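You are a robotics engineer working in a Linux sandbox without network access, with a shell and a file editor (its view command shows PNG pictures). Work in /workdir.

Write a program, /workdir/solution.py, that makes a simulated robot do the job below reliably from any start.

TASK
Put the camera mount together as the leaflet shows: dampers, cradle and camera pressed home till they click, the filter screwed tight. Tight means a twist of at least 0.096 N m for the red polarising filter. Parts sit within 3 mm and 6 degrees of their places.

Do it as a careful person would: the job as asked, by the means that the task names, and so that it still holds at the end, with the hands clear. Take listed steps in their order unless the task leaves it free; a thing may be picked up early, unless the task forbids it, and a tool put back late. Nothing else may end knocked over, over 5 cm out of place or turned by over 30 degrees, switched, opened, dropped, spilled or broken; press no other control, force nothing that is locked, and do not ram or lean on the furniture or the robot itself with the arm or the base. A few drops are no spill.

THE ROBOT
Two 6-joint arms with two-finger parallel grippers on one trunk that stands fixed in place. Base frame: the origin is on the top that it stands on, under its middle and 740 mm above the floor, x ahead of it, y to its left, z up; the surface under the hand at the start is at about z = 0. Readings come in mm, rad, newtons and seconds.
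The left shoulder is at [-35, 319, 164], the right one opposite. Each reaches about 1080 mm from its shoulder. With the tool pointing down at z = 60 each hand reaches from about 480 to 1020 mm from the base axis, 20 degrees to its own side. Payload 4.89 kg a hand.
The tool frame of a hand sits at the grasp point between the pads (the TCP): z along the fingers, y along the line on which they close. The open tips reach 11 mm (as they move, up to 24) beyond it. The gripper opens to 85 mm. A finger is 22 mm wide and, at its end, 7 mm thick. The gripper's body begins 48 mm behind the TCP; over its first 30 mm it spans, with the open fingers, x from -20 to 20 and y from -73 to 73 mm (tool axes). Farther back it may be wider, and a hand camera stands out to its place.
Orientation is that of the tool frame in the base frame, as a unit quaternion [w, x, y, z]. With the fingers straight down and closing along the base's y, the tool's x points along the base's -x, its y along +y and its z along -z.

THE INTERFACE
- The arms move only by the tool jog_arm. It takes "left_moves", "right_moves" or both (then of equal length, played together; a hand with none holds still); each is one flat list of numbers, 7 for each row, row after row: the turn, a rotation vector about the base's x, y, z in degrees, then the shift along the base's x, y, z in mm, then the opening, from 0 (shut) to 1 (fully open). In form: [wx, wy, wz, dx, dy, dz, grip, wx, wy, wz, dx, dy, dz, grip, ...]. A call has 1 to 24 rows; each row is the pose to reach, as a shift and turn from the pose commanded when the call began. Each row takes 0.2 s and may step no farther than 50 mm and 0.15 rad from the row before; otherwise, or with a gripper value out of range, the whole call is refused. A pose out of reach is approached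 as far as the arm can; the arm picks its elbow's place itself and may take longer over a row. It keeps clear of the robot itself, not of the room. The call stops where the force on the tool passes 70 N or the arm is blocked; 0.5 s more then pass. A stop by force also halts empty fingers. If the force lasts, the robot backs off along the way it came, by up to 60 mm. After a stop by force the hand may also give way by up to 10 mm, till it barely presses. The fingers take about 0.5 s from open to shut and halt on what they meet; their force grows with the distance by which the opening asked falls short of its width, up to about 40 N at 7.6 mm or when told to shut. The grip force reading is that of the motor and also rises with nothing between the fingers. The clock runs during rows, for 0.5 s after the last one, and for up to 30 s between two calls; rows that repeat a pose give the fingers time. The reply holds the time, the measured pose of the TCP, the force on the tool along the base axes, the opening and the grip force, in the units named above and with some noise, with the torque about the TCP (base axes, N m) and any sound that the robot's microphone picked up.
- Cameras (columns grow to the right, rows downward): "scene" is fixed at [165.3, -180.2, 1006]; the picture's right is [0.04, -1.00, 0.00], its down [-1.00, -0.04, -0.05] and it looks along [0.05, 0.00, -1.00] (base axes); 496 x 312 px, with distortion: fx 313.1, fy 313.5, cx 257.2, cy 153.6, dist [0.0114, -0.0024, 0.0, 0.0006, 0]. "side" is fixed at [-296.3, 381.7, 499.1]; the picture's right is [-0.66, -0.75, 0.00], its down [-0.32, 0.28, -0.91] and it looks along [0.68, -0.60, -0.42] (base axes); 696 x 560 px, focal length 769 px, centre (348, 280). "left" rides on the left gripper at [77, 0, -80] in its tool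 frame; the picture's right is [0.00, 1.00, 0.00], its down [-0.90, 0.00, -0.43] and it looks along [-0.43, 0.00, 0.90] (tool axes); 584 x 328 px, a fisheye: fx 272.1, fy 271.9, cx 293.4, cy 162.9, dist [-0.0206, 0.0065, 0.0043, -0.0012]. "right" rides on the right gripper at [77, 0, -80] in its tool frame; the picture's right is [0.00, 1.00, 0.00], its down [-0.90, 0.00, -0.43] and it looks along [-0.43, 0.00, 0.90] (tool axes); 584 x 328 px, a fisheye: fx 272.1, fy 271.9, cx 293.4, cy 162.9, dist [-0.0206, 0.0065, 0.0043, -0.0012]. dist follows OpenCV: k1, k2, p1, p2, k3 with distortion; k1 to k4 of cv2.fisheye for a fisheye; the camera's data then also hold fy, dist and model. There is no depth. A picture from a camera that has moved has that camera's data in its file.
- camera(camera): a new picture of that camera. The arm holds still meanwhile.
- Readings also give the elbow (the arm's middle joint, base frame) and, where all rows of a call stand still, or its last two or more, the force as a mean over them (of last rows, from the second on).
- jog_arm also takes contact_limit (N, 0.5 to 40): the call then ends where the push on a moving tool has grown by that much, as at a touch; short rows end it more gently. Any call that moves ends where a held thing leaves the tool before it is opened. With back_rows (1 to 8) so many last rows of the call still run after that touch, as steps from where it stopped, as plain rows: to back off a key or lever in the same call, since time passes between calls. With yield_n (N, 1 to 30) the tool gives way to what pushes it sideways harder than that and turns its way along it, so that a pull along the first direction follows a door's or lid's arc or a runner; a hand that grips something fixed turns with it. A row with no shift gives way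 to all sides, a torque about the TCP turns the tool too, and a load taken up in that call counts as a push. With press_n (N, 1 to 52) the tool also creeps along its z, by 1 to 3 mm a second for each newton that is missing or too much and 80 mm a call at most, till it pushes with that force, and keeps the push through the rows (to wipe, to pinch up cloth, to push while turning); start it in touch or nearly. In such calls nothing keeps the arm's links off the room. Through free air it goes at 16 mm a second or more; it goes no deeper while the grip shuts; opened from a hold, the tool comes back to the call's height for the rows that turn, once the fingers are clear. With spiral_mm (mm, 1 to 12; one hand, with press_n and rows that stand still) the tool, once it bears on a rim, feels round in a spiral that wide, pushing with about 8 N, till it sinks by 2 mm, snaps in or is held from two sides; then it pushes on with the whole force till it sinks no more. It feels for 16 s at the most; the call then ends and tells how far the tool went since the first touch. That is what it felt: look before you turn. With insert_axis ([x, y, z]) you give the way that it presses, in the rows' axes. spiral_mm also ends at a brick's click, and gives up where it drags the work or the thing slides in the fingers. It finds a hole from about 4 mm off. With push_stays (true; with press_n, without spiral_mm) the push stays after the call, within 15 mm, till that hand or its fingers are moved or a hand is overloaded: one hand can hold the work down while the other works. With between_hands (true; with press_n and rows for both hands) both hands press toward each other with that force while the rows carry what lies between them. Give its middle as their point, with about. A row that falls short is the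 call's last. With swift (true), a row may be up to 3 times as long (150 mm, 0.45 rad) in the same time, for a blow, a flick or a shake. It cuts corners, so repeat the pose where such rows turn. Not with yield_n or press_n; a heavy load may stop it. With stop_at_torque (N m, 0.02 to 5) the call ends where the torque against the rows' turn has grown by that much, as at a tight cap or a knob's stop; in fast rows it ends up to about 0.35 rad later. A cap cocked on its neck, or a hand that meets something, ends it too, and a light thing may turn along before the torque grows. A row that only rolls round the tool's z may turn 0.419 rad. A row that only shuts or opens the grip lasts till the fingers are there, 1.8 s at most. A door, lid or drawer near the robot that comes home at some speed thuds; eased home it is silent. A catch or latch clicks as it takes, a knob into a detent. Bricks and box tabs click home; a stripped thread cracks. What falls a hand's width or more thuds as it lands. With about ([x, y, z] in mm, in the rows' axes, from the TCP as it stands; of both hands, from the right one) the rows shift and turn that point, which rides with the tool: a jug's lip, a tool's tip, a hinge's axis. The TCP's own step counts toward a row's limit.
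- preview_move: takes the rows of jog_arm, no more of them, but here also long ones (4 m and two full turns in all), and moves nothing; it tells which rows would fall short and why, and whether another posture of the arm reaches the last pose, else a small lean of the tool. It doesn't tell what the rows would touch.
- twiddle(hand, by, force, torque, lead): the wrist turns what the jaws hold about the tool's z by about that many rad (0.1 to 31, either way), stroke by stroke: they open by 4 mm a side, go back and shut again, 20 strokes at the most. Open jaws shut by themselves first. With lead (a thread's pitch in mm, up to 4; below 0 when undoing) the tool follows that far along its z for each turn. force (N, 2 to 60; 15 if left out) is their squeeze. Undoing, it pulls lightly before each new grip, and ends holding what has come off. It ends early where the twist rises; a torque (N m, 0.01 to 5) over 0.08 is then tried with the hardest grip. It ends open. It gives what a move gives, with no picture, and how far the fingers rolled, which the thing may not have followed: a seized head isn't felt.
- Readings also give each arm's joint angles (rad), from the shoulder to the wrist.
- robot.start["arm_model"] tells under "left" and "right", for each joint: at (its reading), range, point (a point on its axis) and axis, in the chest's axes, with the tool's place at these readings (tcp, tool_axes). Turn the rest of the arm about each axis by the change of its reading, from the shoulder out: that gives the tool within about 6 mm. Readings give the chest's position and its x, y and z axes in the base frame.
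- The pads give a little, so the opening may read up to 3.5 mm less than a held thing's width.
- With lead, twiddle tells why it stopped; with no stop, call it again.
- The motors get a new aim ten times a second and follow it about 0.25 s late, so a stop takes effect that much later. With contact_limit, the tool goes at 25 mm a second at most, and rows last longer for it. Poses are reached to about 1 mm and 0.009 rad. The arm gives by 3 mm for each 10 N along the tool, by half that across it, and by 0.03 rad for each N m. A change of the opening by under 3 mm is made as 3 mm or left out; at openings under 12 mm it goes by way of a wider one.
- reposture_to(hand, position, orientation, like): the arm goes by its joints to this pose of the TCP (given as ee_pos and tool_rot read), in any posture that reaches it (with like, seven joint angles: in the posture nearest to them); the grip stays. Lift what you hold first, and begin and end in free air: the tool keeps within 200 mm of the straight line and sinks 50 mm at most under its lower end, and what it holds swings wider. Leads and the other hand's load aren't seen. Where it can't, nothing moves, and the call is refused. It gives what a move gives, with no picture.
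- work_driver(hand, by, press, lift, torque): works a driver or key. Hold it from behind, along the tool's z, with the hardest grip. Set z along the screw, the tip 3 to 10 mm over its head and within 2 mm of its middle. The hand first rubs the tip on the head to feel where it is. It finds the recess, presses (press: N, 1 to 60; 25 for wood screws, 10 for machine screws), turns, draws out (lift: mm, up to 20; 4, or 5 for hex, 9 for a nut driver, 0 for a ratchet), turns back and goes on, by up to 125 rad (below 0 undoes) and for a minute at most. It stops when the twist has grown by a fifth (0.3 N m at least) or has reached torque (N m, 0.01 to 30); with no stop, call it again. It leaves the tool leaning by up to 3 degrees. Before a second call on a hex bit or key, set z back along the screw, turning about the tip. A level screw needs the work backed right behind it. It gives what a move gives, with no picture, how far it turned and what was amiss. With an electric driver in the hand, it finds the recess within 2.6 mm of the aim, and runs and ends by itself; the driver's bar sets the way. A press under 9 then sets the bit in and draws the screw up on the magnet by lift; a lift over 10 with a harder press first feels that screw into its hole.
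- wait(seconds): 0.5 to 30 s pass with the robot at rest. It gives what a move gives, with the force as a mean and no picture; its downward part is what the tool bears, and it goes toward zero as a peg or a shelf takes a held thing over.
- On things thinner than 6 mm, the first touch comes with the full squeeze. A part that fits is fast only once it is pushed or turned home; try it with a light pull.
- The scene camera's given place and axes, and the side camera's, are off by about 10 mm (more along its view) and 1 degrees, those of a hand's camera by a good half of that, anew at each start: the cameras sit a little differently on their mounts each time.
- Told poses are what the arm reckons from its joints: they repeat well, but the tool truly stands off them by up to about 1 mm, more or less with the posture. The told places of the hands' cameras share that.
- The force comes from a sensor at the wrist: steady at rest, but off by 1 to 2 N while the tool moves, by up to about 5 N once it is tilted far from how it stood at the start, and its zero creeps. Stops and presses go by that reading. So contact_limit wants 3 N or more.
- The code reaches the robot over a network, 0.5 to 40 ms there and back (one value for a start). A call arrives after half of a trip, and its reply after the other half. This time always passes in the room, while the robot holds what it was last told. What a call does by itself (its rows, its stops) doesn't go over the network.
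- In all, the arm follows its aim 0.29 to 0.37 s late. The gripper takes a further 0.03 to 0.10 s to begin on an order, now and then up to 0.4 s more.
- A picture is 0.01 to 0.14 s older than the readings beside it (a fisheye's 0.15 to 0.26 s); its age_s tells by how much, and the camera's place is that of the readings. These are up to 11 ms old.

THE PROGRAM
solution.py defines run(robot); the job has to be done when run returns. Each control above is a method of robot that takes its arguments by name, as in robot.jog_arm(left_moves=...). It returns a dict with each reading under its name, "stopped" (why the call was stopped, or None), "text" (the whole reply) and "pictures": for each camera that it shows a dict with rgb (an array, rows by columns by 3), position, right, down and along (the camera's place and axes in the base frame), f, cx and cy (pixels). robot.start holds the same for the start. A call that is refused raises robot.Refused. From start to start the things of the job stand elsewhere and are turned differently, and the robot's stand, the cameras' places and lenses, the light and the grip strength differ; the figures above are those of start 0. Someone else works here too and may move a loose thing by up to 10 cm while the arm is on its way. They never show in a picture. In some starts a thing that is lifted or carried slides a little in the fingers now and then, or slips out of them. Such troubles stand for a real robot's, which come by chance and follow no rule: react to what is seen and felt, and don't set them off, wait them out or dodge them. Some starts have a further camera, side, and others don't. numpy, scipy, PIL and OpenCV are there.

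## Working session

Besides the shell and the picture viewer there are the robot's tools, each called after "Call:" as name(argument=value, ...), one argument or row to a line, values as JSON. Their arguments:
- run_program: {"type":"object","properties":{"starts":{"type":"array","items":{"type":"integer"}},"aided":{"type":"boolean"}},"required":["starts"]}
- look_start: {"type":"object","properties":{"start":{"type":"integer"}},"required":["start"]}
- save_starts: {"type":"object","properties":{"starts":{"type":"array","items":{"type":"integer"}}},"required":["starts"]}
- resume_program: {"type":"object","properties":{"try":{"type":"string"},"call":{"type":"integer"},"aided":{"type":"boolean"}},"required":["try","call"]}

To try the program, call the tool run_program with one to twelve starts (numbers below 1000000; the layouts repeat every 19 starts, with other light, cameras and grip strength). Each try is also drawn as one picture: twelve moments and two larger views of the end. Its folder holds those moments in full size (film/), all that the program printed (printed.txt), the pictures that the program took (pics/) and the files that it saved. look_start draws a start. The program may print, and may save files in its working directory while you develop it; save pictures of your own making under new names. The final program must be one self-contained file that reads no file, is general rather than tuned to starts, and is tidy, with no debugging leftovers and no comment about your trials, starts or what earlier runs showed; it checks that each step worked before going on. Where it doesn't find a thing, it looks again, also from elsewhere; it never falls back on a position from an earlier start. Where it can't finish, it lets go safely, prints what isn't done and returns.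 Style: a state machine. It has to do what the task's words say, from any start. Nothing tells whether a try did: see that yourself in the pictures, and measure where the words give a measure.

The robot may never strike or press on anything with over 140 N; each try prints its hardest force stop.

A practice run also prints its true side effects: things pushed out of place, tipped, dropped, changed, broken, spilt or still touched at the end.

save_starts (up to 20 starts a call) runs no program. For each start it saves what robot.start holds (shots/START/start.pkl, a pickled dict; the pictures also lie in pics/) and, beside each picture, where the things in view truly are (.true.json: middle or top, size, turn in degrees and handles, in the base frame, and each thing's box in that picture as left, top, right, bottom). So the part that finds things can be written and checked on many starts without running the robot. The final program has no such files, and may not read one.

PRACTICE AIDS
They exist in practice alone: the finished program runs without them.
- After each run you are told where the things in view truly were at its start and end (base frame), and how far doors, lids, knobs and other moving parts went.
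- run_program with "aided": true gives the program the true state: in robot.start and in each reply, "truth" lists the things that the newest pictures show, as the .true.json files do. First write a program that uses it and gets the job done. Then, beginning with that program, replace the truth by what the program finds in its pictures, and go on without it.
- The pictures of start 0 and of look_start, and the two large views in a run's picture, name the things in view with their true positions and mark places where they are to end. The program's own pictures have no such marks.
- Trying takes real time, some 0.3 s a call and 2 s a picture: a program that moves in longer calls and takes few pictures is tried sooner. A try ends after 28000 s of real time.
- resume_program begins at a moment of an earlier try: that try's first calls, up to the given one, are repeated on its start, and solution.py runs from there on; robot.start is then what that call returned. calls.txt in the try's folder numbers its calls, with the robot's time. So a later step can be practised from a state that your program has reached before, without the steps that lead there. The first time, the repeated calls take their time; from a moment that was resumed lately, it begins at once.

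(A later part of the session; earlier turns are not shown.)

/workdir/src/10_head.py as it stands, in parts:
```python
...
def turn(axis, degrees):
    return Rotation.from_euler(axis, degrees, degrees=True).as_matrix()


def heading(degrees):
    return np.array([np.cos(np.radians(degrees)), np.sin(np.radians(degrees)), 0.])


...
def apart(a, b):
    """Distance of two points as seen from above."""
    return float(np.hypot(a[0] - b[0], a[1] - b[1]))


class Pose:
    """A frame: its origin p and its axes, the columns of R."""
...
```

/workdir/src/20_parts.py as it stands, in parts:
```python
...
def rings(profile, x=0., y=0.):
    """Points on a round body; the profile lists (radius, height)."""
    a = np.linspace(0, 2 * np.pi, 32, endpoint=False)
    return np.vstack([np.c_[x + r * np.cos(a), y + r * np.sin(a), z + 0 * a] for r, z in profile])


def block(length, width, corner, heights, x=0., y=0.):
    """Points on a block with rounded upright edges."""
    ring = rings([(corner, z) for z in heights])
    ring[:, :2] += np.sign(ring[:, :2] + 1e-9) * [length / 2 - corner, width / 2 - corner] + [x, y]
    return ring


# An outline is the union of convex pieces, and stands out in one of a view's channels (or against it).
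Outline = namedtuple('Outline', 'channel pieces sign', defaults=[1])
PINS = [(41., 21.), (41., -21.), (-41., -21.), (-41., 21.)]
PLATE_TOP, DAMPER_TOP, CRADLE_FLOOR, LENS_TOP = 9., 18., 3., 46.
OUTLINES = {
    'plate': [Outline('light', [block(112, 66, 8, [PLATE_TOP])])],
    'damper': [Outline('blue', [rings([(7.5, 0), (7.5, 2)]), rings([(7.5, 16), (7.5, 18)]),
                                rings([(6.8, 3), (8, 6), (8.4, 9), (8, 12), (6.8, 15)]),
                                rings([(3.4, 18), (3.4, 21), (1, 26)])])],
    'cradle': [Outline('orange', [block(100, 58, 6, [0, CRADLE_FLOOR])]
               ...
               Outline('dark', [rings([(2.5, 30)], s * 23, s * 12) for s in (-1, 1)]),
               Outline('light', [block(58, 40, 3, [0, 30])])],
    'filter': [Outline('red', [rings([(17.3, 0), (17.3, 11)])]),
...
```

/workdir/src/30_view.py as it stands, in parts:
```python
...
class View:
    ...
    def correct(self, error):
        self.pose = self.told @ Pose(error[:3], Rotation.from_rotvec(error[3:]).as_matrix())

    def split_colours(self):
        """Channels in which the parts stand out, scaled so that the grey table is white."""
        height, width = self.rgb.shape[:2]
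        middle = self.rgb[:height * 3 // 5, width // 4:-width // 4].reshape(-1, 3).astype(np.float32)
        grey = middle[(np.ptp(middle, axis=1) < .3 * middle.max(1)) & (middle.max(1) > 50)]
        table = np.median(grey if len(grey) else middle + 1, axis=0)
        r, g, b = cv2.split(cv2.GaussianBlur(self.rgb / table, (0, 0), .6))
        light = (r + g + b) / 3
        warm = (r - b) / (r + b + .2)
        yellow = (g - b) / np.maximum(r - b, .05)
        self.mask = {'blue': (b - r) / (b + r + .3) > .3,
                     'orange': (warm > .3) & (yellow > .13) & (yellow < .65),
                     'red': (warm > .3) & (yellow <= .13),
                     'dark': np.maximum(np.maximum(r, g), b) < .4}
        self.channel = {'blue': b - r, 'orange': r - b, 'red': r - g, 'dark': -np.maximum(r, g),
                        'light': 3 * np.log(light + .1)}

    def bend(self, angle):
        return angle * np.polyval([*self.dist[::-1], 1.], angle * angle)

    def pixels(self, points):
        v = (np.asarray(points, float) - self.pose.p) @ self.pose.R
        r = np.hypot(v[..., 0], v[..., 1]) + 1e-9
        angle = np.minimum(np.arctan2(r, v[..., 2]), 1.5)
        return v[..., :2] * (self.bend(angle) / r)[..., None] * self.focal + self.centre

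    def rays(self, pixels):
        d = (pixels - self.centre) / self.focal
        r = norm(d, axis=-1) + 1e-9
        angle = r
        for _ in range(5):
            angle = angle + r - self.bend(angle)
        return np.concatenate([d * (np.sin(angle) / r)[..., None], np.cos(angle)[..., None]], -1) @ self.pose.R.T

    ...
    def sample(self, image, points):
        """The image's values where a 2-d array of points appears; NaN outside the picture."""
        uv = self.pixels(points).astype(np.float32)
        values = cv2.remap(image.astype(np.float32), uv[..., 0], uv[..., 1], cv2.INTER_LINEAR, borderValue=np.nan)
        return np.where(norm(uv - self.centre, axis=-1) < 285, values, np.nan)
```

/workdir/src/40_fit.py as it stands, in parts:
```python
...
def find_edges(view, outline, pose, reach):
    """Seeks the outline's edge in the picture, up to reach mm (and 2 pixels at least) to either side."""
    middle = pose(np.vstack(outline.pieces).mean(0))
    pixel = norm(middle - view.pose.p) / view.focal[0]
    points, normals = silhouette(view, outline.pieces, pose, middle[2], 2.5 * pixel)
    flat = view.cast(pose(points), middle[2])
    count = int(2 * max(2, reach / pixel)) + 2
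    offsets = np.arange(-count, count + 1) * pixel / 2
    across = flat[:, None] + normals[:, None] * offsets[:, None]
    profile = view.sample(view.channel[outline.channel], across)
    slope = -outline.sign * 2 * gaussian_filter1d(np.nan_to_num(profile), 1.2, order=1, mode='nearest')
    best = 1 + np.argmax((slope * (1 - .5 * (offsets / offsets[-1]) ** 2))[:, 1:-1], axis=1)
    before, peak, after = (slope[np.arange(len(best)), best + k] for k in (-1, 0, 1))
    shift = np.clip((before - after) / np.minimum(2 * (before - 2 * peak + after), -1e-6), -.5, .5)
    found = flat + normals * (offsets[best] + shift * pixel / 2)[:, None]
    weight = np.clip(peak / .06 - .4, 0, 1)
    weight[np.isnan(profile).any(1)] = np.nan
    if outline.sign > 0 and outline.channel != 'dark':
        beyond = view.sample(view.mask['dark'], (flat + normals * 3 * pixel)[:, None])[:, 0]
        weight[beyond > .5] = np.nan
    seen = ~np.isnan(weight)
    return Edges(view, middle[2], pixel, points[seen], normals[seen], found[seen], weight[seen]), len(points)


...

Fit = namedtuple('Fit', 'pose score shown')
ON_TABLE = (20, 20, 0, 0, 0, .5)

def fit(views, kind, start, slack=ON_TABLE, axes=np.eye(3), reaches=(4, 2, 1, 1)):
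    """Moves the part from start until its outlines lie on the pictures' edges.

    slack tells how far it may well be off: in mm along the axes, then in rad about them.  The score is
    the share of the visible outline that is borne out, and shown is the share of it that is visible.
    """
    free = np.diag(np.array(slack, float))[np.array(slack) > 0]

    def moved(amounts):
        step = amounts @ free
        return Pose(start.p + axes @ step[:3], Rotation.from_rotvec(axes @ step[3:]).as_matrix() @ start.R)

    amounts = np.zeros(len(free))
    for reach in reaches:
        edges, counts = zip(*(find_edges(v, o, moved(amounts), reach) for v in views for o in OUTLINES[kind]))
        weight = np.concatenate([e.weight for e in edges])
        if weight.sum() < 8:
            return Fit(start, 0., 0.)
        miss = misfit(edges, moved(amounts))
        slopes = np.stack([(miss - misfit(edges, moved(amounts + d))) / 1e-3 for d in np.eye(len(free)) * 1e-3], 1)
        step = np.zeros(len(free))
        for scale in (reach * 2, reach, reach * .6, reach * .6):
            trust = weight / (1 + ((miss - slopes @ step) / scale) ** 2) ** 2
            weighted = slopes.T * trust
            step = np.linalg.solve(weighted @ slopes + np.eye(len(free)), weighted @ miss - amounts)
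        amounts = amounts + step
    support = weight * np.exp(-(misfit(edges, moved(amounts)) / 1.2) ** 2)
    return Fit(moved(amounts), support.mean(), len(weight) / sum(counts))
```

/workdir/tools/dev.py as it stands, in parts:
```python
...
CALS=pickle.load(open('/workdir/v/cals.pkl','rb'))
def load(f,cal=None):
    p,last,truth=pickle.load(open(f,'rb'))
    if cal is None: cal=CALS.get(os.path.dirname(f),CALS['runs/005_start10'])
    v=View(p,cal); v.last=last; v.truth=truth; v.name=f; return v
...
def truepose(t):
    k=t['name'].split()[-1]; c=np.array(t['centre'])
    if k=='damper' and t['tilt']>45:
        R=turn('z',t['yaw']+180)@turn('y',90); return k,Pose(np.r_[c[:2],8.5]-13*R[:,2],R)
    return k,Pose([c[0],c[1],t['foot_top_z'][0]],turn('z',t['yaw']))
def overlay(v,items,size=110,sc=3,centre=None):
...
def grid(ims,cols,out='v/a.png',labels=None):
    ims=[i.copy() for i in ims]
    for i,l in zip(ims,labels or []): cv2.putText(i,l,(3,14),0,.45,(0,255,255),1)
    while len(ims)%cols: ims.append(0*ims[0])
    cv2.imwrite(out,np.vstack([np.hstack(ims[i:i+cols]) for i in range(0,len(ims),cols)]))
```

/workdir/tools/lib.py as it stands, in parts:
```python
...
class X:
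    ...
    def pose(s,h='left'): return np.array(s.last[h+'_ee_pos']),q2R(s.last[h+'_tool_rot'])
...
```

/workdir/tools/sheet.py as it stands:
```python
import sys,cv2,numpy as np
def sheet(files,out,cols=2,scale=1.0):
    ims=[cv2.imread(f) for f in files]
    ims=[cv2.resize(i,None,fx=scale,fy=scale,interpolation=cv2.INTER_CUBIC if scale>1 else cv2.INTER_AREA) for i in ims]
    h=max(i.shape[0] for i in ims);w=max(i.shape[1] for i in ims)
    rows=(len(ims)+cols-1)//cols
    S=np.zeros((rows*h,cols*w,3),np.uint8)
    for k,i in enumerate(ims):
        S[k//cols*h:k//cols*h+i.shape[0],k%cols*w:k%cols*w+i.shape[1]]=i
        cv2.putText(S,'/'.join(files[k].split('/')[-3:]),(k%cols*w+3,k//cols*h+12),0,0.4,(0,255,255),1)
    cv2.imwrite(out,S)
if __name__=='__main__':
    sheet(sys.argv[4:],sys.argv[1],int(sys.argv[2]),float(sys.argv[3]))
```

View /workdir/v/a.png

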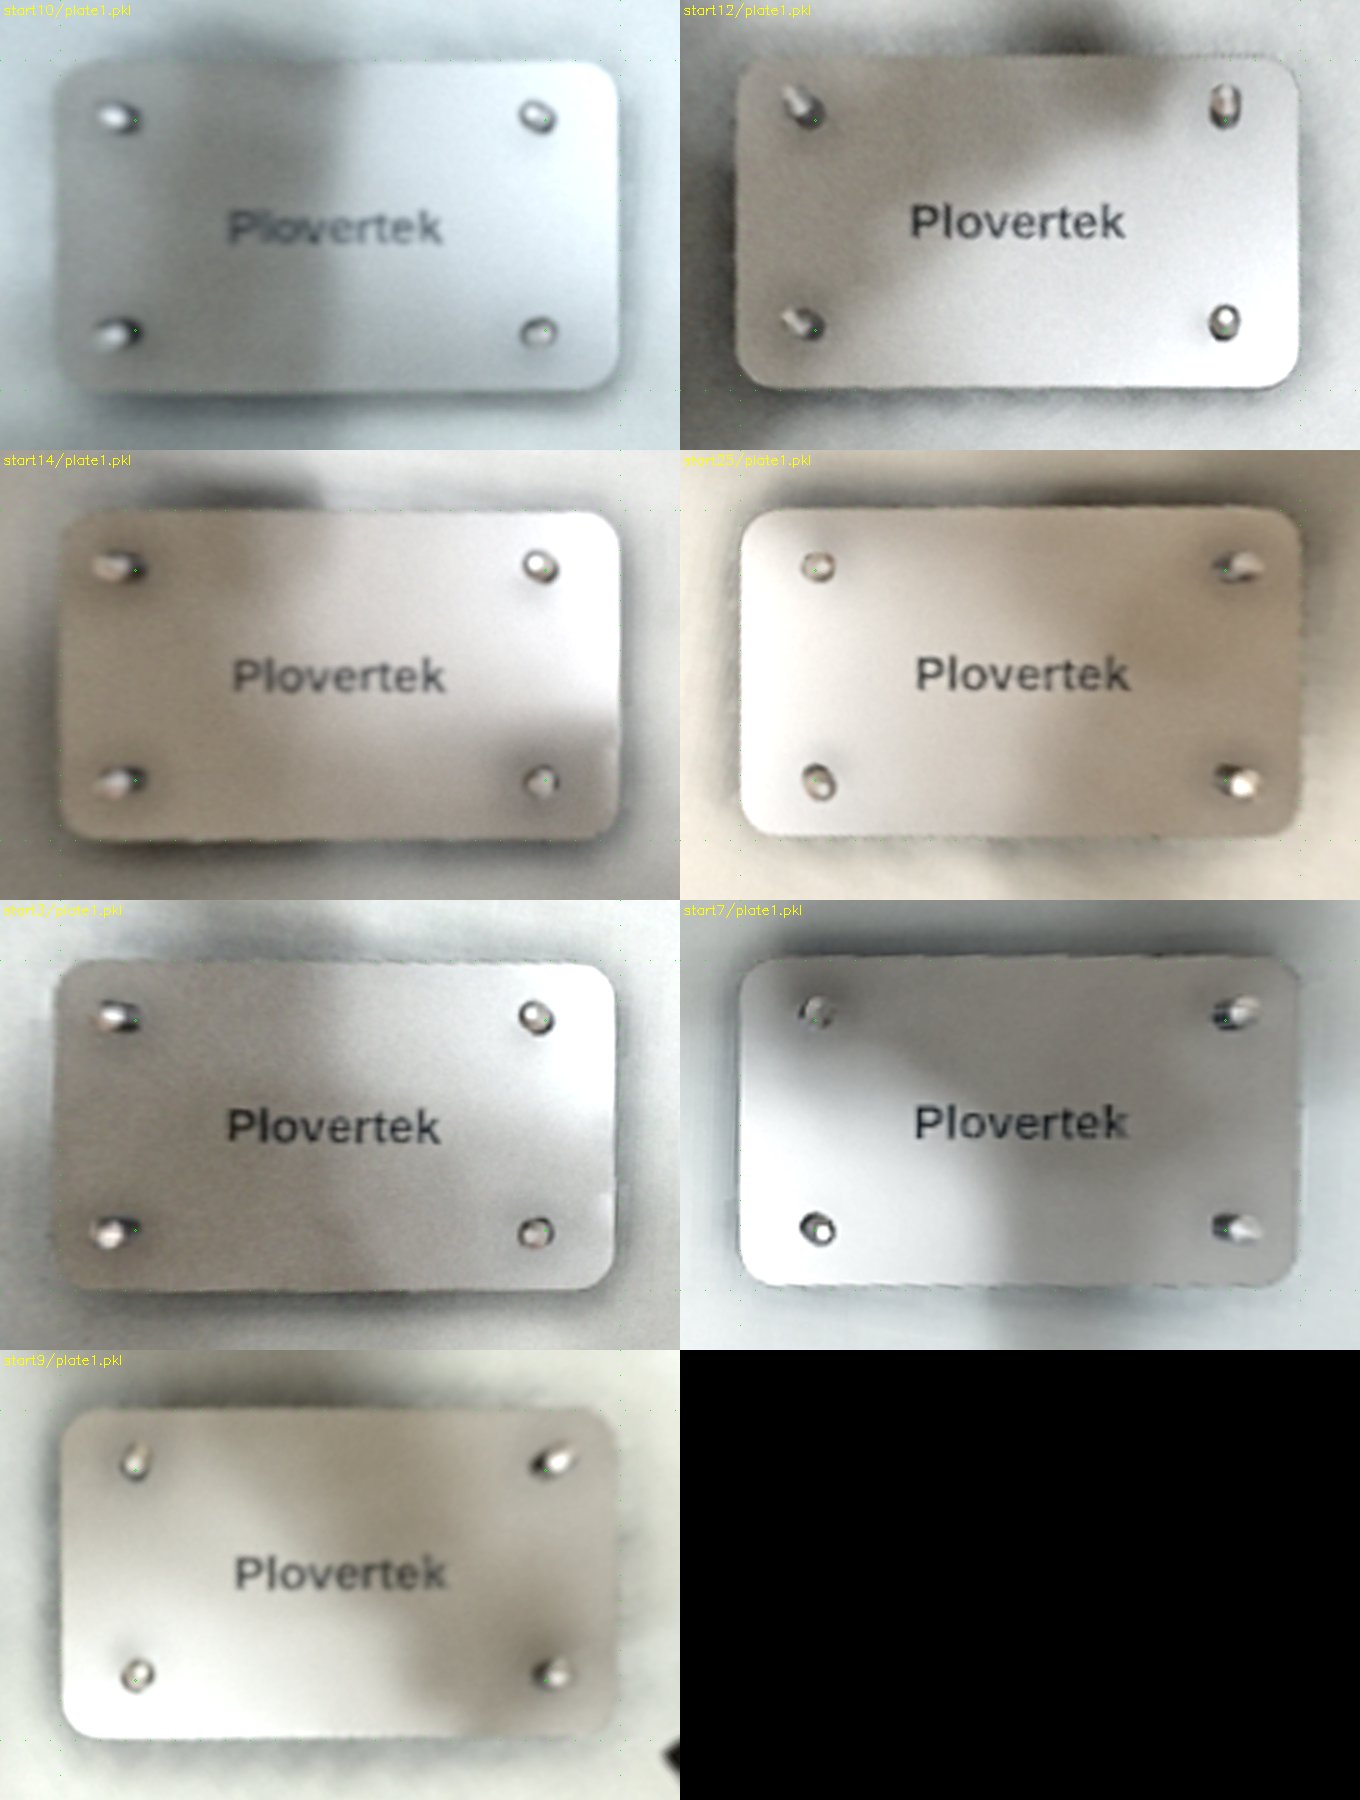

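```bash
cd /workdir && python - <<'EOF'
import re
p='src/30_view.py'; s=open(p).read()
s=s.replace("""                     'dark': np.maximum(np.maximum(r, g), b) < .4}
        self.channel = {'blue': b - r, 'orange': r - b, 'red': r - g, 'dark': -np.maximum(r, g),
                        'light': 3 * np.log(light + .1)}
""","""                     'dark': np.maximum(np.maximum(r, g), b) < .4}
        self.channel = {'blue': b - r, 'orange': r - b, 'red': r - g, 'dark': -np.maximum(r, g),
                        'light': 4 * np.log(light + .1)}
        _, patches = cv2.connectedComponents(np.uint8(np.maximum(np.maximum(r, g), b) < .3))
        fingers = np.isin(patches, np.setdiff1d(patches[-1], 0))
        fingers[:height // 2] = False
        self.fingers = cv2.dilate(np.uint8(fingers), np.ones((7, 7), np.uint8))
""").replace("""        r, g, b = cv2.split(cv2.GaussianBlur(self.rgb / table, (0, 0), .6))""","""        r, g, b = cv2.split(cv2.GaussianBlur(self.rgb / table, (0, 0), .6))""")
open(p,'w').write(s)
p='src/40_fit.py'; s=open(p).read()
s=s.replace("""    slope = -outline.sign * 2 * gaussian_filter1d(np.nan_to_num(profile), 1.2, order=1, mode='nearest')
""","""    slope = -2 * gaussian_filter1d(np.nan_to_num(profile), 1.2, order=1, mode='nearest')
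    slope = slope * outline.sign if outline.sign else np.maximum(slope, -.8 * slope)
""").replace("""    if outline.sign > 0 and outline.channel != 'dark':
        beyond = view.sample(view.mask['dark'], (flat + normals * 3 * pixel)[:, None])[:, 0]
        weight[beyond > .5] = np.nan
""","""    if outline.channel != 'dark':
        weight[view.sample(view.fingers, found[:, None])[:, 0] > 0] = np.nan
""").replace("def fit(views, kind, start,","def fit(views, outlines, start,").replace("for o in OUTLINES[kind]","for o in outlines")
open(p,'w').write(s)
p='src/20_parts.py'; s=open(p).read()
s=s.replace("[block(112, 66, 8, [PLATE_TOP])])","[block(112, 66, 7, [PLATE_TOP])], 0)").replace("[block(58, 40, 3, [0, 30])])","[block(58, 40, 3, [0, 30])], 0)")
s=s.replace("# An outline is the union of convex pieces, and stands out in one of a view's channels (or against it).","# An outline is a union of convex pieces.  In its channel it is higher than its surroundings (sign 1),\n# lower (-1) or either (0).")
open(p,'w').write(s)
EOF
cat > src/35_calib.py <<'EOF'
def match_features(views):
    """Points that two views both show: (view, view, pixels in one, pixels in the other)."""
    sift, features = cv2.SIFT_create(contrastThreshold=.02, enable_precise_upscale=True), []
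    for view in views:
        usable = cv2.circle(np.zeros_like(view.fingers), tuple(view.centre.astype(int).tolist()), 265, 1, -1)
        usable[cv2.dilate(view.fingers, np.ones((11, 11), np.uint8)) > 0] = 0
        points, descriptors = sift.detectAndCompute(cv2.cvtColor(view.rgb, cv2.COLOR_RGB2GRAY), usable)
        small = [k for k, point in enumerate(points) if point.size < 9]
        if len(small) > 2:
            features.append((view, np.array([points[k].pt for k in small]), descriptors[small]))
    matches = []
    for (a, at_a, look_a), (b, at_b, look_b) in itertools.combinations(features, 2):
        pairs = [m for m, n in cv2.BFMatcher().knnMatch(look_a, look_b, k=2) if m.distance < .75 * n.distance]
        matches.append((a, b, at_a[[m.queryIdx for m in pairs]], at_b[[m.trainIdx for m in pairs]]))
    return matches


def triangulate(matches):
    """For each match: by how many pixels its rays miss each other, where they meet, and whether that is sound."""
    results = []
    for a, b, at_a, at_b in matches:
        ray_a, ray_b, base = a.rays(at_a), b.rays(at_b), b.pose.p - a.pose.p
        across = np.cross(ray_a, ray_b)
        sine = norm(across, axis=1) + 1e-9
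        far_a, far_b = ((np.cross(base, ray) * across).sum(1) / sine ** 2 for ray in (ray_b, ray_a))
        results.append((a.focal[0] * (across @ base) / sine / np.hypot(far_a, far_b), a.pose.p + ray_a * far_a[:, None],
                        (sine > .08) & (np.minimum(far_a, far_b) > 60) & (np.maximum(far_a, far_b) < 900)))
    return [np.concatenate(column) for column in zip(*results)]


def calibrate(views):
    """Finds the camera's error on its mount.  Returns it with the points in space that bear it out."""
    matches = match_features(views)

    def rays_with(error):
        for view in views:
            view.correct(error)
        return triangulate(matches)

    error = np.zeros(6)
    for gate, softness in ((15, 3), (4, 1), (2, .5)):
        miss, _, sound = rays_with(error)
        used = sound & (abs(miss) < gate)
        error = least_squares(lambda e: np.r_[rays_with(e)[0][used], e[:3] / 20, e[3:] / .04], error,
                              loss='soft_l1', f_scale=softness, x_scale=[1, 1, 1, .003, .003, .003]).x
    miss, points, sound = rays_with(error)
    return error, points[sound & (abs(miss) < 1)]


class Leaflet:
    """The leaning board behind the parts, fitted to the points seen on it."""
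    HEIGHT = 280

    def __init__(self, points):
        points = points[(points[:, 2] > 15) & (points[:, 2] < self.HEIGHT)]
        self.points = points[:0]
        for a, b, c in np.random.default_rng(0).choice(points, (1500, 3)) if len(points) else ():
            normal = np.cross(b - a, c - a)
            if abs(normal[0]) > .6 * norm(normal):
                near = abs((points - a) @ normal) < 3 * norm(normal)
                if near.sum() > len(self.points):
                    self.points = points[near]
        self.found = len(self.points) >= 25
        if self.found:
            self.middle = self.points.mean(0)
            normal = np.linalg.svd(self.points - self.middle)[2][2]
            self.normal = -normal * np.sign(normal[0])
            self.right_end = np.percentile(self.points[:, 1], 2) - 60

    def distance(self, points):
        return np.maximum((points - self.middle) @ self.normal,
                          np.maximum(points[..., 2] - self.HEIGHT, self.right_end - points[..., 1]))


EOF
cat > src/45_find.py <<'EOF'
# ---------------------------------------------------------------- searching the table

CELL = 1.5
WORK_AREA = (0., 600., -540., 180.)
LYING = Pose([-9, 0, 8.4], turn('y', 90))

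# What gives a part away from above: the map it shows in, at which height, its marks there, and the
# headings to try.  A find has to reach the score when its outline is fitted.
Clue = namedtuple('Clue', 'map height marks headings score')
CLUES = {
    'plate': Clue('detail', PLATE_TOP, [block(42, 6, 1, [0])] + [rings([(3.5, 0)], *pin) for pin in PINS],
                  range(0, 180, 5), .45),
    'damper': Clue('blue', 10, [rings([(9, 0)])], [0], .5),
    'cradle': Clue('orange', 3, [block(100, 58, 6, [0])], range(0, 180, 6), .5),
    'camera': Clue('dark', 38, [rings([(16, 0)])], [0], .45),
    'filter': Clue('red', 8, [rings([(2.5, 0)], *15 * heading(a)[:2]) for a in range(0, 360, 10)], [0], .5),
}


def top_view(views, leaflet, name, height):
    """One of the views' maps laid on the level plane at that height, averaged over the views."""
    x, y = np.meshgrid(np.arange(*WORK_AREA[:2], CELL), np.arange(*WORK_AREA[2:], CELL))
    plane = np.dstack([x, y, height + 0 * x])
    total, count = np.zeros(x.shape, np.float32), np.zeros(x.shape, np.float32)
    for view in views:
        if name == 'detail':
            light = np.nan_to_num(view.sample(cv2.GaussianBlur(view.channel['light'], (0, 0), .6), plane))
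            layer = np.minimum(cv2.morphologyEx(light, cv2.MORPH_BLACKHAT, np.ones((7, 7), np.uint8)), 1)
        else:
            layer = np.nan_to_num(view.sample(view.mask[name], plane))
        weight = (view.sample(view.fingers, plane) == 0) / norm(plane - view.pose.p, axis=2) ** 2 * 1e5
        total += layer * weight
        count += weight
    return np.where(leaflet.distance(plane) > 3, total / (count + 1e-3), 0), plane


def likely_places(views, leaflet, clue, base):
    """The places where a part's marks match best, the best first."""
    image, plane = top_view(views, leaflet, clue.map, clue.height + base)
    half = int((max(norm(mark, axis=1).max() for mark in clue.marks) + 5) / CELL)
    padded = cv2.copyMakeBorder(image, half, half, half, half, cv2.BORDER_CONSTANT)
    matches = []
    for yaw in clue.headings:
        pattern = np.zeros((2 * half + 1,) * 2, np.float32)
        for mark in clue.marks:
            corners = ((mark @ turn('z', yaw).T)[:, :2] / CELL + half) * 16
            cv2.fillConvexPoly(pattern, cv2.convexHull(corners.astype(np.int32)), 1, shift=4)
        around = cv2.dilate(pattern, np.ones((9, 9), np.uint8)) - pattern
        matches.append(cv2.matchTemplate(padded, pattern / pattern.sum() - around / around.sum(), cv2.TM_CCORR))
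    best, which = np.max(matches, 0), np.argmax(matches, 0)
    peaks = np.argwhere((best == cv2.dilate(best, np.ones((15, 15), np.uint8))) & (best > .12))
    peaks = sorted(map(tuple, peaks), key=lambda at: -best[at])[:10]
    return [Pose([*plane[at][:2], base], turn('z', clue.headings[which[at]])) for at in peaks]


def search(views, leaflet, kind, base=0.):
    """All parts of that kind that the views show with their underside at that height, the clearest first."""
    finds = []
    for place in likely_places(views, leaflet, CLUES[kind], base):
        starts = [place]
        if kind == 'camera':
            starts = [place @ Pose([0, 0, 0], turn('z', yaw)) for yaw in range(0, 180, 15)]
        elif kind == 'damper':
            starts += [place @ Pose([0, 0, 0], turn('z', yaw)) @ LYING for yaw in range(0, 360, 45)]
        nearest = sorted(views, key=lambda v: norm(v.pose.p - place.p) + 1e3 * (not v.shows(place.p)))[:3]
        best = max((fit(nearest, OUTLINES[kind], start, reaches=(5, 2, 1)) for start in starts), key=lambda f: f.score)
        if best.score > CLUES[kind].score and best.shown > .5:
            finds.append(best)
    finds.sort(key=lambda f: -f.score)
    return [f for k, f in enumerate(finds) if all(apart(f.pose.p, g.pose.p) > 10 for g in finds[:k])]


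EOF
python - <<'EOF'
p='/workdir/src/30_view.py'; s=open(p).read()
s=s.rstrip('\n')+'''

    def shows(self, point):
        """Whether the point and what lies close around it are in the picture and clear of the fingers."""
        return bool(np.all(self.sample(self.fingers, (point + rings([(15, 0)]))[None]) == 0))


'''
open(p,'w').write(s)
EOF
cat > tools/t3.py <<'EOF'
exec(open('tools/dev.py').read())
for k in CLUES: CLUES[k]=CLUES[k]._replace(score=.2)
def judge(finds,kind,truth):
    T=[truepose(t)[1] for t in truth if t['name'].endswith(kind)]; out=[]
    for f in finds:
        P=min(T,key=lambda p:apart(p.p,f.pose.p)) if T else Pose([0,0,0]); d=apart(P.p,f.pose.p)
        a=np.degrees(np.arccos(np.clip(P.R[:,2]@f.pose.R[:,2],-1,1))) if kind=='damper' else 0 if kind=='filter' else abs((P.yaw-f.pose.yaw+90)%180-90)
        out.append(f'{f.score:.2f}'+('' if d<3 and a<6 else f'(X)' if d>25 else f'(d{d:.0f} a{a:.0f})'))
    return f'{kind[:3]} '+' '.join(out)
LEAF={}
for d in sorted(CALS):
    vs=[load(f,np.zeros(6)) for f in sorted(glob.glob(d+'/cal?.pkl'))]; truth=json.load(open(d+'/truth.json'))
    t=time.time(); e,pts=calibrate(vs); L=Leaflet(pts); t1=time.time()-t; LEAF[d]=L
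    lt=[t for t in truth if t['name']=='camera mount leaflet'][0]; P=Pose([*lt['centre'][:2],0],turn('z',lt['yaw']+90))
    print(d[9:],(e-CALS[d])[:3].round(1),len(pts),len(L.points),L.distance(P([[-99.5,-150,0],[-99.5,150,0],[15.9,0,200]])).round(1),round(L.right_end-P([0,-210,0])[1]),end=' | ')
    t=time.time(); print(*[judge(search(vs,L,k),k,truth) for k in CLUES],f't {t1:.1f} {time.time()-t:.1f}',sep=' | ')
pickle.dump(LEAF,open('v/leaf.pkl','wb'))
EOF
python tools/t3.py
```

```text
start0 [-0.2  0.2  1.3] 466 322 [-1.3  0.1  0.1] -23 | pla 0.38(X) 0.38(X) 0.35(X) 0.32(X) 0.30(X) 0.26(X) 0.26(X) 0.22(X) | dam 0.81 0.79 0.74(d3 a5) 0.63(d3 a7) | cra 0.97 | cam 0.59 0.33(X) 0.32(X) | fil 0.80 | t 0.8 3.9
start1 [-0.  -0.5 -0.1] 542 373 [-1.6 -1.6  0.1] -16 | pla 0.76 0.43(X) 0.40(X) 0.37(X) 0.34(X) 0.31(X) 0.23(X) | dam 0.77 0.66 0.64 0.58 | cra 0.88 | cam 0.74 0.35(X) 0.32(X) | fil 0.66 0.20(X) | t 0.8 3.9
start10 [0.3 0.3 0.2] 500 314 [ 1.7 -0.4  1. ] -23 | pla 0.68 0.43(X) 0.40(X) 0.36(X) 0.36(X) 0.35(X) 0.32(X) 0.28(X) 0.27(X) 0.25(X) | dam 0.75(d9 a90) 0.69 0.65 0.59 | cra 0.82 | cam 0.65 0.36(X) 0.34(X) | fil 0.56 | t 0.7 3.6
start12 [ 0.   0.  -0.3] 671 507 [-1.6 -0.6 -0.5] -24 | pla 0.73 0.31(X) 0.29(X) 0.29(X) 0.26(X) 0.24(X) 0.20(X) | dam 0.73 0.73 0.72 0.69(d12 a90) | cra 0.97 | cam 0.67 0.29(X) 0.28(X) 0.27(X) 0.27(X) | fil 0.71 0.26(X) | t 0.9 3.8
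start14 [-0.2  0.2  0.1] 705 520 [-0.7  0.4 -0.2] -21 | pla 0.84 0.36(X) 0.33(X) 0.30(X) 0.28(X) 0.22(X) 0.22(X) | dam 0.67 0.63 0.63 0.62(d9 a90) | cra 0.94 | cam 0.68 0.32(X) 0.22(X) | fil 0.71 0.25(X) 0.21(X) | t 0.8 3.8
start15 [-0.   0.3 -0.5] 869 710 [-0.5 -1.2 -0.8] -34 | pla 0.73 0.34(X) 0.31(X) 0.31(X) 0.28(X) 0.28(X) 0.24(X) 0.21(X) | dam 0.75 0.74 0.73(d6 a10) 0.51(d4 a30) | cra 0.89 | cam 0.68 0.32(X) 0.31(X) 0.29(X) | fil 0.28(X) | t 0.8 4.0
start17 [ 0.5 -0.4 -0.4] 765 522 [0.2 1.7 0.5] -9 | pla 0.84 0.33(X) 0.30(X) 0.30(X) 0.27(X) 0.24(X) 0.22(X) 0.21(X) | dam 0.81 0.76 0.69 0.66(d7 a90) | cra 0.93 | cam 0.62(d3 a0) 0.34(X) 0.32(X) | fil 0.83 | t 0.9 4.0
start18 [-0.1  0.2 -0.4] 619 371 [ 1.7 -0.5 -0.7] -17 | pla 0.28(X) 0.27(X) 0.27(X) 0.25(X) 0.24(X) | dam 0.81 0.81 0.63 0.60 | cra 0.84 | cam 0.71 0.36(X) 0.32(X) 0.30(X) 0.27(X) 0.23(X) 0.21(X) | fil 0.79 | t 0.7 4.0
start25 [-0.1  0.6 -0.4] 856 655 [-0.2  1.1 -0.3] -14 | pla 0.88 0.32(X) 0.31(X) 0.25(X) 0.22(X) 0.21(X) | dam 0.75 0.71(d9 a90) 0.71 0.64 | cra 0.98 | cam 0.63 0.32(X) 0.30(X) | fil 0.80 0.25(X) | t 0.7 3.5
start3 [-0.1 -0.   0.5] 442 272 [-0.2  0.5 -0.9] -40 | pla 0.87 0.38(X) 0.37(X) 0.35(X) 0.34(X) 0.31(X) 0.27(X) 0.22(X) | dam 0.77 0.74 0.70(d11 a90) 0.60 | cra 0.94 | cam 0.60 0.29(X) 0.20(X) | fil 0.80 | t 0.7 3.9
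start7 [-0.4 -0.3  0.4] 410 280 [-0.3 -0.2 -0.6] -11 | pla 0.93 0.35(X) 0.33(X) 0.32(X) 0.28(X) 0.21(X) 0.21(X) | dam 0.87 0.83 0.72 0.61 | cra 0.95 | cam 0.64 0.31(X) | fil 0.87 0.20(X) | t 0.7 3.9
start9 [-0.   0.2 -0.2] 780 576 [-0.6 -0.6 -1.2] -35 | pla 0.83 0.36(X) 0.32(X) 0.30(X) 0.30(X) 0.29(X) 0.27(X) 0.27(X) 0.26(X) 0.21(X) | dam 0.66(d9 a90) 0.64 0.60 0.53 | cra 0.95 | cam 0.58 0.34(X) 0.33(X) 0.32(X) 0.29(X) | fil 0.71 0.25(X) | t 0.8 4.0
```

```bash
cd /workdir && cat > tools/t4.py <<'EOF'
exec(open('tools/dev.py').read())
LEAF=pickle.load(open('v/leaf.pkl','rb')); ims=[]
for d,name,h in (('0','detail',9),('18','detail',9),('15','red',8)):
    d='runs/005_start'+d; vs=[load(f) for f in sorted(glob.glob(d+'/cal?.pkl'))]
    im,_=top_view(vs,LEAF[d],name,h); ims.append(cv2.cvtColor(np.uint8(255*np.clip(im,0,1)**.6),cv2.COLOR_GRAY2BGR))
    print([ (t['centre']) for t in json.load(open(d+'/truth.json')) if t['name'][-5:] in('plate','ilter')])
grid(ims,3)
EOF
python tools/t4.py; python tools/sheet.py v/b.png 3 0.8 runs/005_start15/cal?.png
```

```text
[[251.0, -387.0, 8.0], [384.0, -111.0, 6.0]]
[[358.0, -479.0, 8.0], [452.0, -198.0, 6.0]]
[[247.0, -423.0, 8.0], [200.0, -63.0, 6.0]]
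```

View /workdir/v/a.png

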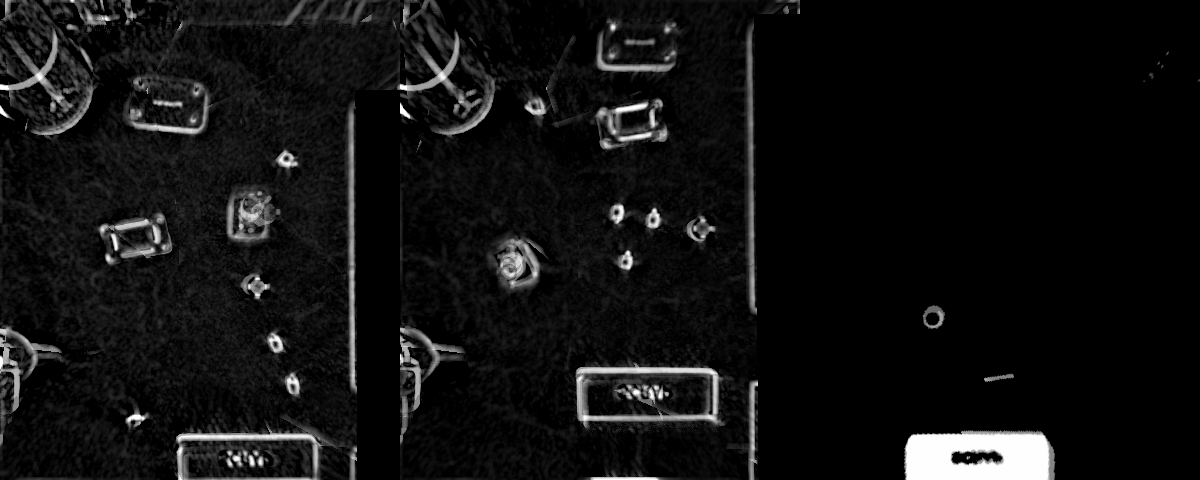

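View /workdir/v/b.png

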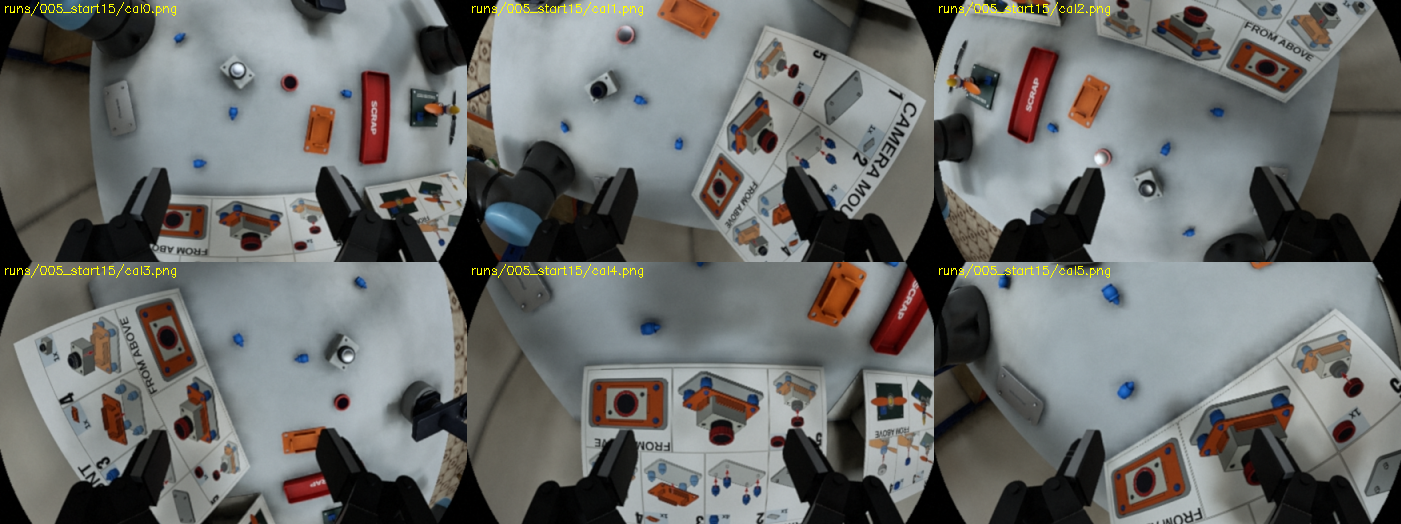

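```bash
cd /workdir && python - <<'EOF'
p='src/45_find.py'; s=open(p).read()
s=s.replace("""    'plate': Clue('detail', PLATE_TOP, [block(42, 6, 1, [0])] + [rings([(3.5, 0)], *pin) for pin in PINS],
                  range(0, 180, 5), .45),""","""    'plate': Clue('detail', PLATE_TOP, [block(42, 6, 1, [0])] + [rings([(3.5, 0)], *pin) for pin in PINS]
                  + [block(90, 1, .1, [0], y=y) for y in (-35.5, 35.5)]
                  + [block(1, 50, .1, [0], x=x) for x in (-58.5, 58.5)], range(0, 180, 4), .5),""")
s=s.replace("""        around = cv2.dilate(pattern, np.ones((9, 9), np.uint8)) - pattern
        matches.append(cv2.matchTemplate(padded, pattern / pattern.sum() - around / around.sum(), cv2.TM_CCORR))
    best, which = np.max(matches, 0), np.argmax(matches, 0)
    peaks = np.argwhere((best == cv2.dilate(best, np.ones((15, 15), np.uint8))) & (best > .12))
    peaks = sorted(map(tuple, peaks), key=lambda at: -best[at])[:10]
""","""        pattern -= pattern.mean()
        matches.append(cv2.matchTemplate(padded, pattern / np.sqrt((pattern ** 2).sum()), cv2.TM_CCORR))
    variance = cv2.blur(image ** 2, pattern.shape) - cv2.blur(image, pattern.shape) ** 2
    best, which = np.max(matches, 0) / np.sqrt((variance + .005) * pattern.size), np.argmax(matches, 0)
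    peaks = np.argwhere((best == cv2.dilate(best, np.ones((15, 15), np.uint8))) & (best > .2))
    peaks = sorted(map(tuple, peaks), key=lambda at: -best[at])[:8]
""")
s=s.replace("""        best = max((fit(nearest, OUTLINES[kind], start, reaches=(5, 2, 1)) for start in starts), key=lambda f: f.score)
""","""        rough = sorted((fit(nearest, OUTLINES[kind], start, reaches=(5, 3)) for start in starts), key=lambda f: -f.score)
        best = max((fit(nearest, OUTLINES[kind], f.pose) for f in rough[:3]), key=lambda f: f.score)
""")
open(p,'w').write(s)
EOF
python tools/t3.py | cut -d'|' -f2- 
```

```text
 pla 0.70(d3 a0) 0.45(X) 0.31(X) 0.24(X) 0.21(X) | dam 0.81 0.78 0.75(d21 a157) 0.58 | cra 0.97 | cam 0.58 0.37(X) 0.32(X) 0.23(X) | fil 0.80 | t 0.7 3.8
 pla 0.76 0.44(X) 0.31(X) 0.28(X) 0.21(X) | dam 0.76 0.66 0.64 0.59 | cra 0.89 | cam 0.73 0.35(X) 0.28(X) | fil 0.67 0.20(X) | t 0.7 3.9
 pla 0.68 0.32(X) 0.25(X) 0.22(X) | dam 0.75(d9 a90) 0.69 0.65 0.60 | cra 0.81 | cam 0.66 0.34(X) | fil 0.56 0.21(X) | t 0.9 3.8
 pla 0.73 0.32(X) 0.28(X) 0.26(X) 0.25(X) 0.23(X) 0.22(X) | dam 0.74 0.72 0.72 0.65(d12 a90) | cra 0.97 | cam 0.67 0.30(X) 0.28(X) 0.26(X) | fil 0.68 0.26(X) | t 1.0 3.8
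 pla 0.84 0.51(X) 0.50(X) 0.45(X) 0.41(X) 0.26(X) | dam 0.68 0.64 0.61 0.58(d9 a90) | cra 0.94 | cam 0.68 0.30(X) 0.21(X) | fil 0.71 0.24(X) 0.21(X) | t 1.0 3.7
 pla 0.74 0.35(X) 0.34(X) 0.34(X) 0.32(X) | dam 0.75 0.74 0.71(d3 a1) 0.51 | cra 0.88 | cam 0.69 0.26(X) | fil 0.70 0.27(X) | t 0.9 4.0
 pla 0.84 0.53(X) 0.46(X) 0.43(X) 0.42(X) 0.33(X) 0.23(X) | dam 0.79 0.77 0.69 0.68(d7 a90) | cra 0.93 | cam 0.62(d3 a0) 0.34(X) 0.27(X) | fil 0.83 0.20(X) | t 0.9 4.1
 pla 0.81 0.59(X) 0.55(X) 0.47(X) 0.39(X) 0.26(X) 0.22(X) | dam 0.82 0.81 0.62 0.57 | cra 0.84 | cam 0.71 0.28(X) 0.22(X) | fil 0.78 | t 1.0 3.7
 pla 0.88 0.39(X) 0.34(X) 0.33(X) 0.25(X) 0.22(X) | dam 0.74 0.73(d9 a90) 0.71 0.63 | cra 0.98 | cam 0.63 0.25(X) 0.23(X) | fil 0.81 0.26(X) | t 0.8 3.9
 pla 0.87 0.44(X) 0.38(X) 0.34(X) 0.27(X) 0.21(X) 0.21(X) | dam 0.76 0.74 0.71(d11 a90) 0.59 | cra 0.93 | cam 0.60 0.27(X) | fil 0.80 | t 0.8 3.9
 pla 0.93 0.38(X) 0.28(X) 0.28(X) 0.24(X) 0.22(X) | dam 0.86 0.82 0.72 0.62 | cra 0.95 | cam 0.63 0.31(X) 0.26(X) | fil 0.87 0.20(X) | t 0.9 3.7
 pla 0.83 0.31(X) 0.28(X) 0.26(X) 0.26(X) 0.24(X) | dam 0.67(d9 a90) 0.63 0.61 0.54 | cra 0.95 | cam 0.58 0.31(X) 0.31(X) 0.29(X) 0.23(X) | fil 0.70 0.26(X) | t 0.9 4.0
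```

```bash
cd /workdir && python - <<'EOF'
p='src/40_fit.py'; s=open(p).read()
s=s.replace("Fit = namedtuple('Fit', 'pose score shown')","Fit = namedtuple('Fit', 'pose score shown evidence')")
s=s.replace("return Fit(start, 0., 0.)","return Fit(start, 0., 0., -np.inf)")
s=s.replace("len(weight) / sum(counts))","len(weight) / sum(counts), (support - .3).sum())")
s=s.replace("""    the share of the visible outline that is borne out, and shown is the share of it that is visible.""","""    the share of the visible outline that is borne out, shown is the share of it that is visible, and
    evidence weighs fits against each other.""")
open(p,'w').write(s)
p='src/45_find.py'; s=open(p).read()
s=s.replace("for start in starts), key=lambda f: -f.score)","for start in starts),\n                       key=lambda f: -f.evidence)").replace("for f in rough[:3]), key=lambda f: f.score)","for f in rough[:3]), key=lambda f: f.evidence)")
s=s.replace("""    return [Pose([*plane[at][:2], base], turn('z', clue.headings[which[at]])) for at in peaks]""","""    MATCH[:]=[(plane[at][:2],best[at]) for at in peaks]
    return [Pose([*plane[at][:2], base], turn('z', clue.headings[which[at]])) for at in peaks]""").replace("CELL = 1.5","MATCH=[]\nCELL = 1.5")
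open(p,'w').write(s)
EOF
cat > tools/t5.py <<'EOF'
exec(open('tools/dev.py').read())
from collections import defaultdict
for k in CLUES: CLUES[k]=CLUES[k]._replace(score=.25)
LEAF=pickle.load(open('v/leaf.pkl','rb')); R=defaultdict(list); MISS=defaultdict(list)
for d in sorted(CALS):
  sets=[sorted(glob.glob(d+'/cal?.pkl'))]+[[f] for f in sorted(glob.glob(d+'/*[a-z][01].pkl')) if '/cal' not in f]
  for fs in sets:
    vs=[load(f) for f in fs]; truth=json.load(open(d+'/truth.json')) if len(fs)>1 else vs[0].truth
    for kind in CLUES:
        T=[truepose(t)[1] for t in truth if t['name'].endswith(kind)]; finds=search(vs,LEAF[d],kind)
        for f in finds:
            P=min(T,key=lambda p:apart(p.p,f.pose.p)) if T else Pose([0,0,0]); dd=apart(P.p,f.pose.p)
            a=np.degrees(np.arccos(np.clip(P.R[:,2]@f.pose.R[:,2],-1,1))) if kind=='damper' else 0 if kind=='filter' else abs((P.yaw-f.pose.yaw+90)%180-90)
            m=min(MATCH,key=lambda m:apart(m[0],f.pose.p))[1]
            R[kind].append((fs[0][9:],len(fs),dd,a,f.score,m,f.shown,norm(vs[0].pose.p-P.p)))
        for P in T:
            if len(fs)==1 and kind in fs[0] and norm(vs[0].pixels(P.p)-vs[0].centre)<60 and not any(apart(f.pose.p,P.p)<5 for f in finds): MISS[kind].append(fs[0])
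pickle.dump((dict(R),dict(MISS)),open('v/t5.pkl','wb'))
EOF
time python tools/t5.py; cat > tools/t5p.py <<'EOF'
import pickle,numpy as np
R,MISS=pickle.load(open('v/t5.pkl','rb')); print(MISS)
for k,r in R.items():
    A=np.array([x[1:] for x in r]); good=(A[:,1]<4)&(A[:,2]<10); bad=A[:,1]>25; mid=~good&~bad
    print(k,'good',good.sum(),'score',np.percentile(A[good,3],[0,5,50]).round(2),'match',np.percentile(A[good,4],[0,5,50]).round(2),'prod',np.percentile(A[good,4]*A[good,3],[0,5,50]).round(2),'| false',bad.sum(),*([np.percentile(A[bad,3],[95,100]).round(2),np.percentile(A[bad,4],[95,100]).round(2),np.percentile(A[bad,4]*A[bad,3],[95,100]).round(2)] if bad.any() else []))
    print('   wrong',[(r[i][0][5:-4],*np.round(A[i,1:3]).astype(int).tolist(),*A[i,3:5].round(2).tolist(),int(A[i,6])) for i in np.where(mid&(A[:,3]>.45))[0]][:14],(mid&(A[:,3]>.45)).sum())
EOF
python tools/t5p.py
```

```text
{}
plate good 55 score [0.54 0.63 0.79] match [0.24 0.29 0.46] prod [0.17 0.19 0.36] | false 204 [0.57 0.73] [0.32 0.55] [0.16 0.4 ]
   wrong [('0/cradle0', 7, 1, 0.61, 0.33, 290), ('15/camera0', 10, 0, 0.58, 0.27, 332), ('17/filter1', 5, 0, 0.83, 0.39, 252), ('3/damper0', 15, 1, 0.48, 0.32, 153), ('7/cradle1', 5, 0, 0.72, 0.26, 280), ('9/damper0', 5, 0, 0.6, 0.39, 323)] 6
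damper good 216 score [0.38 0.52 0.74] match [0.55 0.61 0.74] prod [0.25 0.35 0.54] | false 2 [0.58 0.58] [0.69 0.7 ] [0.38 0.38]
   wrong [('0/camera0', 17, 172, 0.78, 0.62, 338), ('0/cradle0', 21, 136, 0.49, 0.61, 319), ('0/cradle1', 20, 163, 0.54, 0.63, 310), ('1/camera0', 18, 177, 0.87, 0.57, 303), ('1/damper0', 19, 177, 0.81, 0.63, 252), ('1/plate1', 18, 178, 0.87, 0.61, 215), ('10/camera1', 4, 12, 0.72, 0.64, 341), ('10/camera1', 23, 140, 0.51, 0.69, 284), ('10/cradle0', 16, 178, 0.73, 0.64, 247), ('10/damper0', 17, 151, 0.64, 0.6, 415), ('10/filter0', 19, 162, 0.61, 0.68, 299), ('10/plate0', 16, 160, 0.8, 0.7, 317), ('12/cal0', 11, 90, 0.66, 0.77, 457), ('12/plate1', 18, 166, 0.74, 0.6, 312)] 35
cradle good 59 score [0.59 0.68 0.84] match [0.49 0.73 0.91] prod [0.42 0.55 0.75] | false 2 [0.51 0.51] [0.56 0.57] [0.28 0.29]
   wrong [('3/filter0', 4, 0, 0.76, 0.87, 223), ('3/plate1', 4, 0, 0.88, 0.95, 224)] 2
camera good 47 score [0.44 0.51 0.59] match [0.63 0.66 0.79] prod [0.33 0.35 0.48] | false 78 [0.35 0.4 ] [1.85 1.85] [0.5  0.62]
   wrong [('9/cradle0', 5, 9, 0.54, 0.65, 400)] 1
filter good 70 score [0.46 0.58 0.79] match [0.36 0.58 0.76] prod [0.16 0.35 0.59] | false 9 [0.37 0.39] [0.32 0.33] [0.12 0.13]
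   wrong [] 0
real	3m10.307s
user	3m3.615s
sys	0m4.912s
```

```bash
cd /workdir && python - <<'EOF'
exec(open('tools/dev.py').read())
R,MISS=pickle.load(open('v/t5.pkl','rb')); LEAF=pickle.load(open('v/leaf.pkl','rb'))
r=sorted([x for x in R['plate'] if x[2]>25 and x[1]==1],key=lambda x:-x[4])[:10]+[x for x in R['damper'] if x[2]>25]
ims=[];lab=[]
for i,x in enumerate(r):
    kind='plate' if i<10 else 'damper'
    v=load('runs/005_'+x[0]); fs=search([v],LEAF[os.path.dirname(v.name)],kind); f=min(fs,key=lambda f:abs(f.score-x[4]))
    ims.append(overlay(v,[(kind,f.pose)],150,2)); lab.append(f'{x[0][5:-4]} s{x[4]:.2f} m{x[5]:.2f} v{x[6]:.2f}')
grid(ims,4,labels=lab)
EOF
```

```text
(no output)
```

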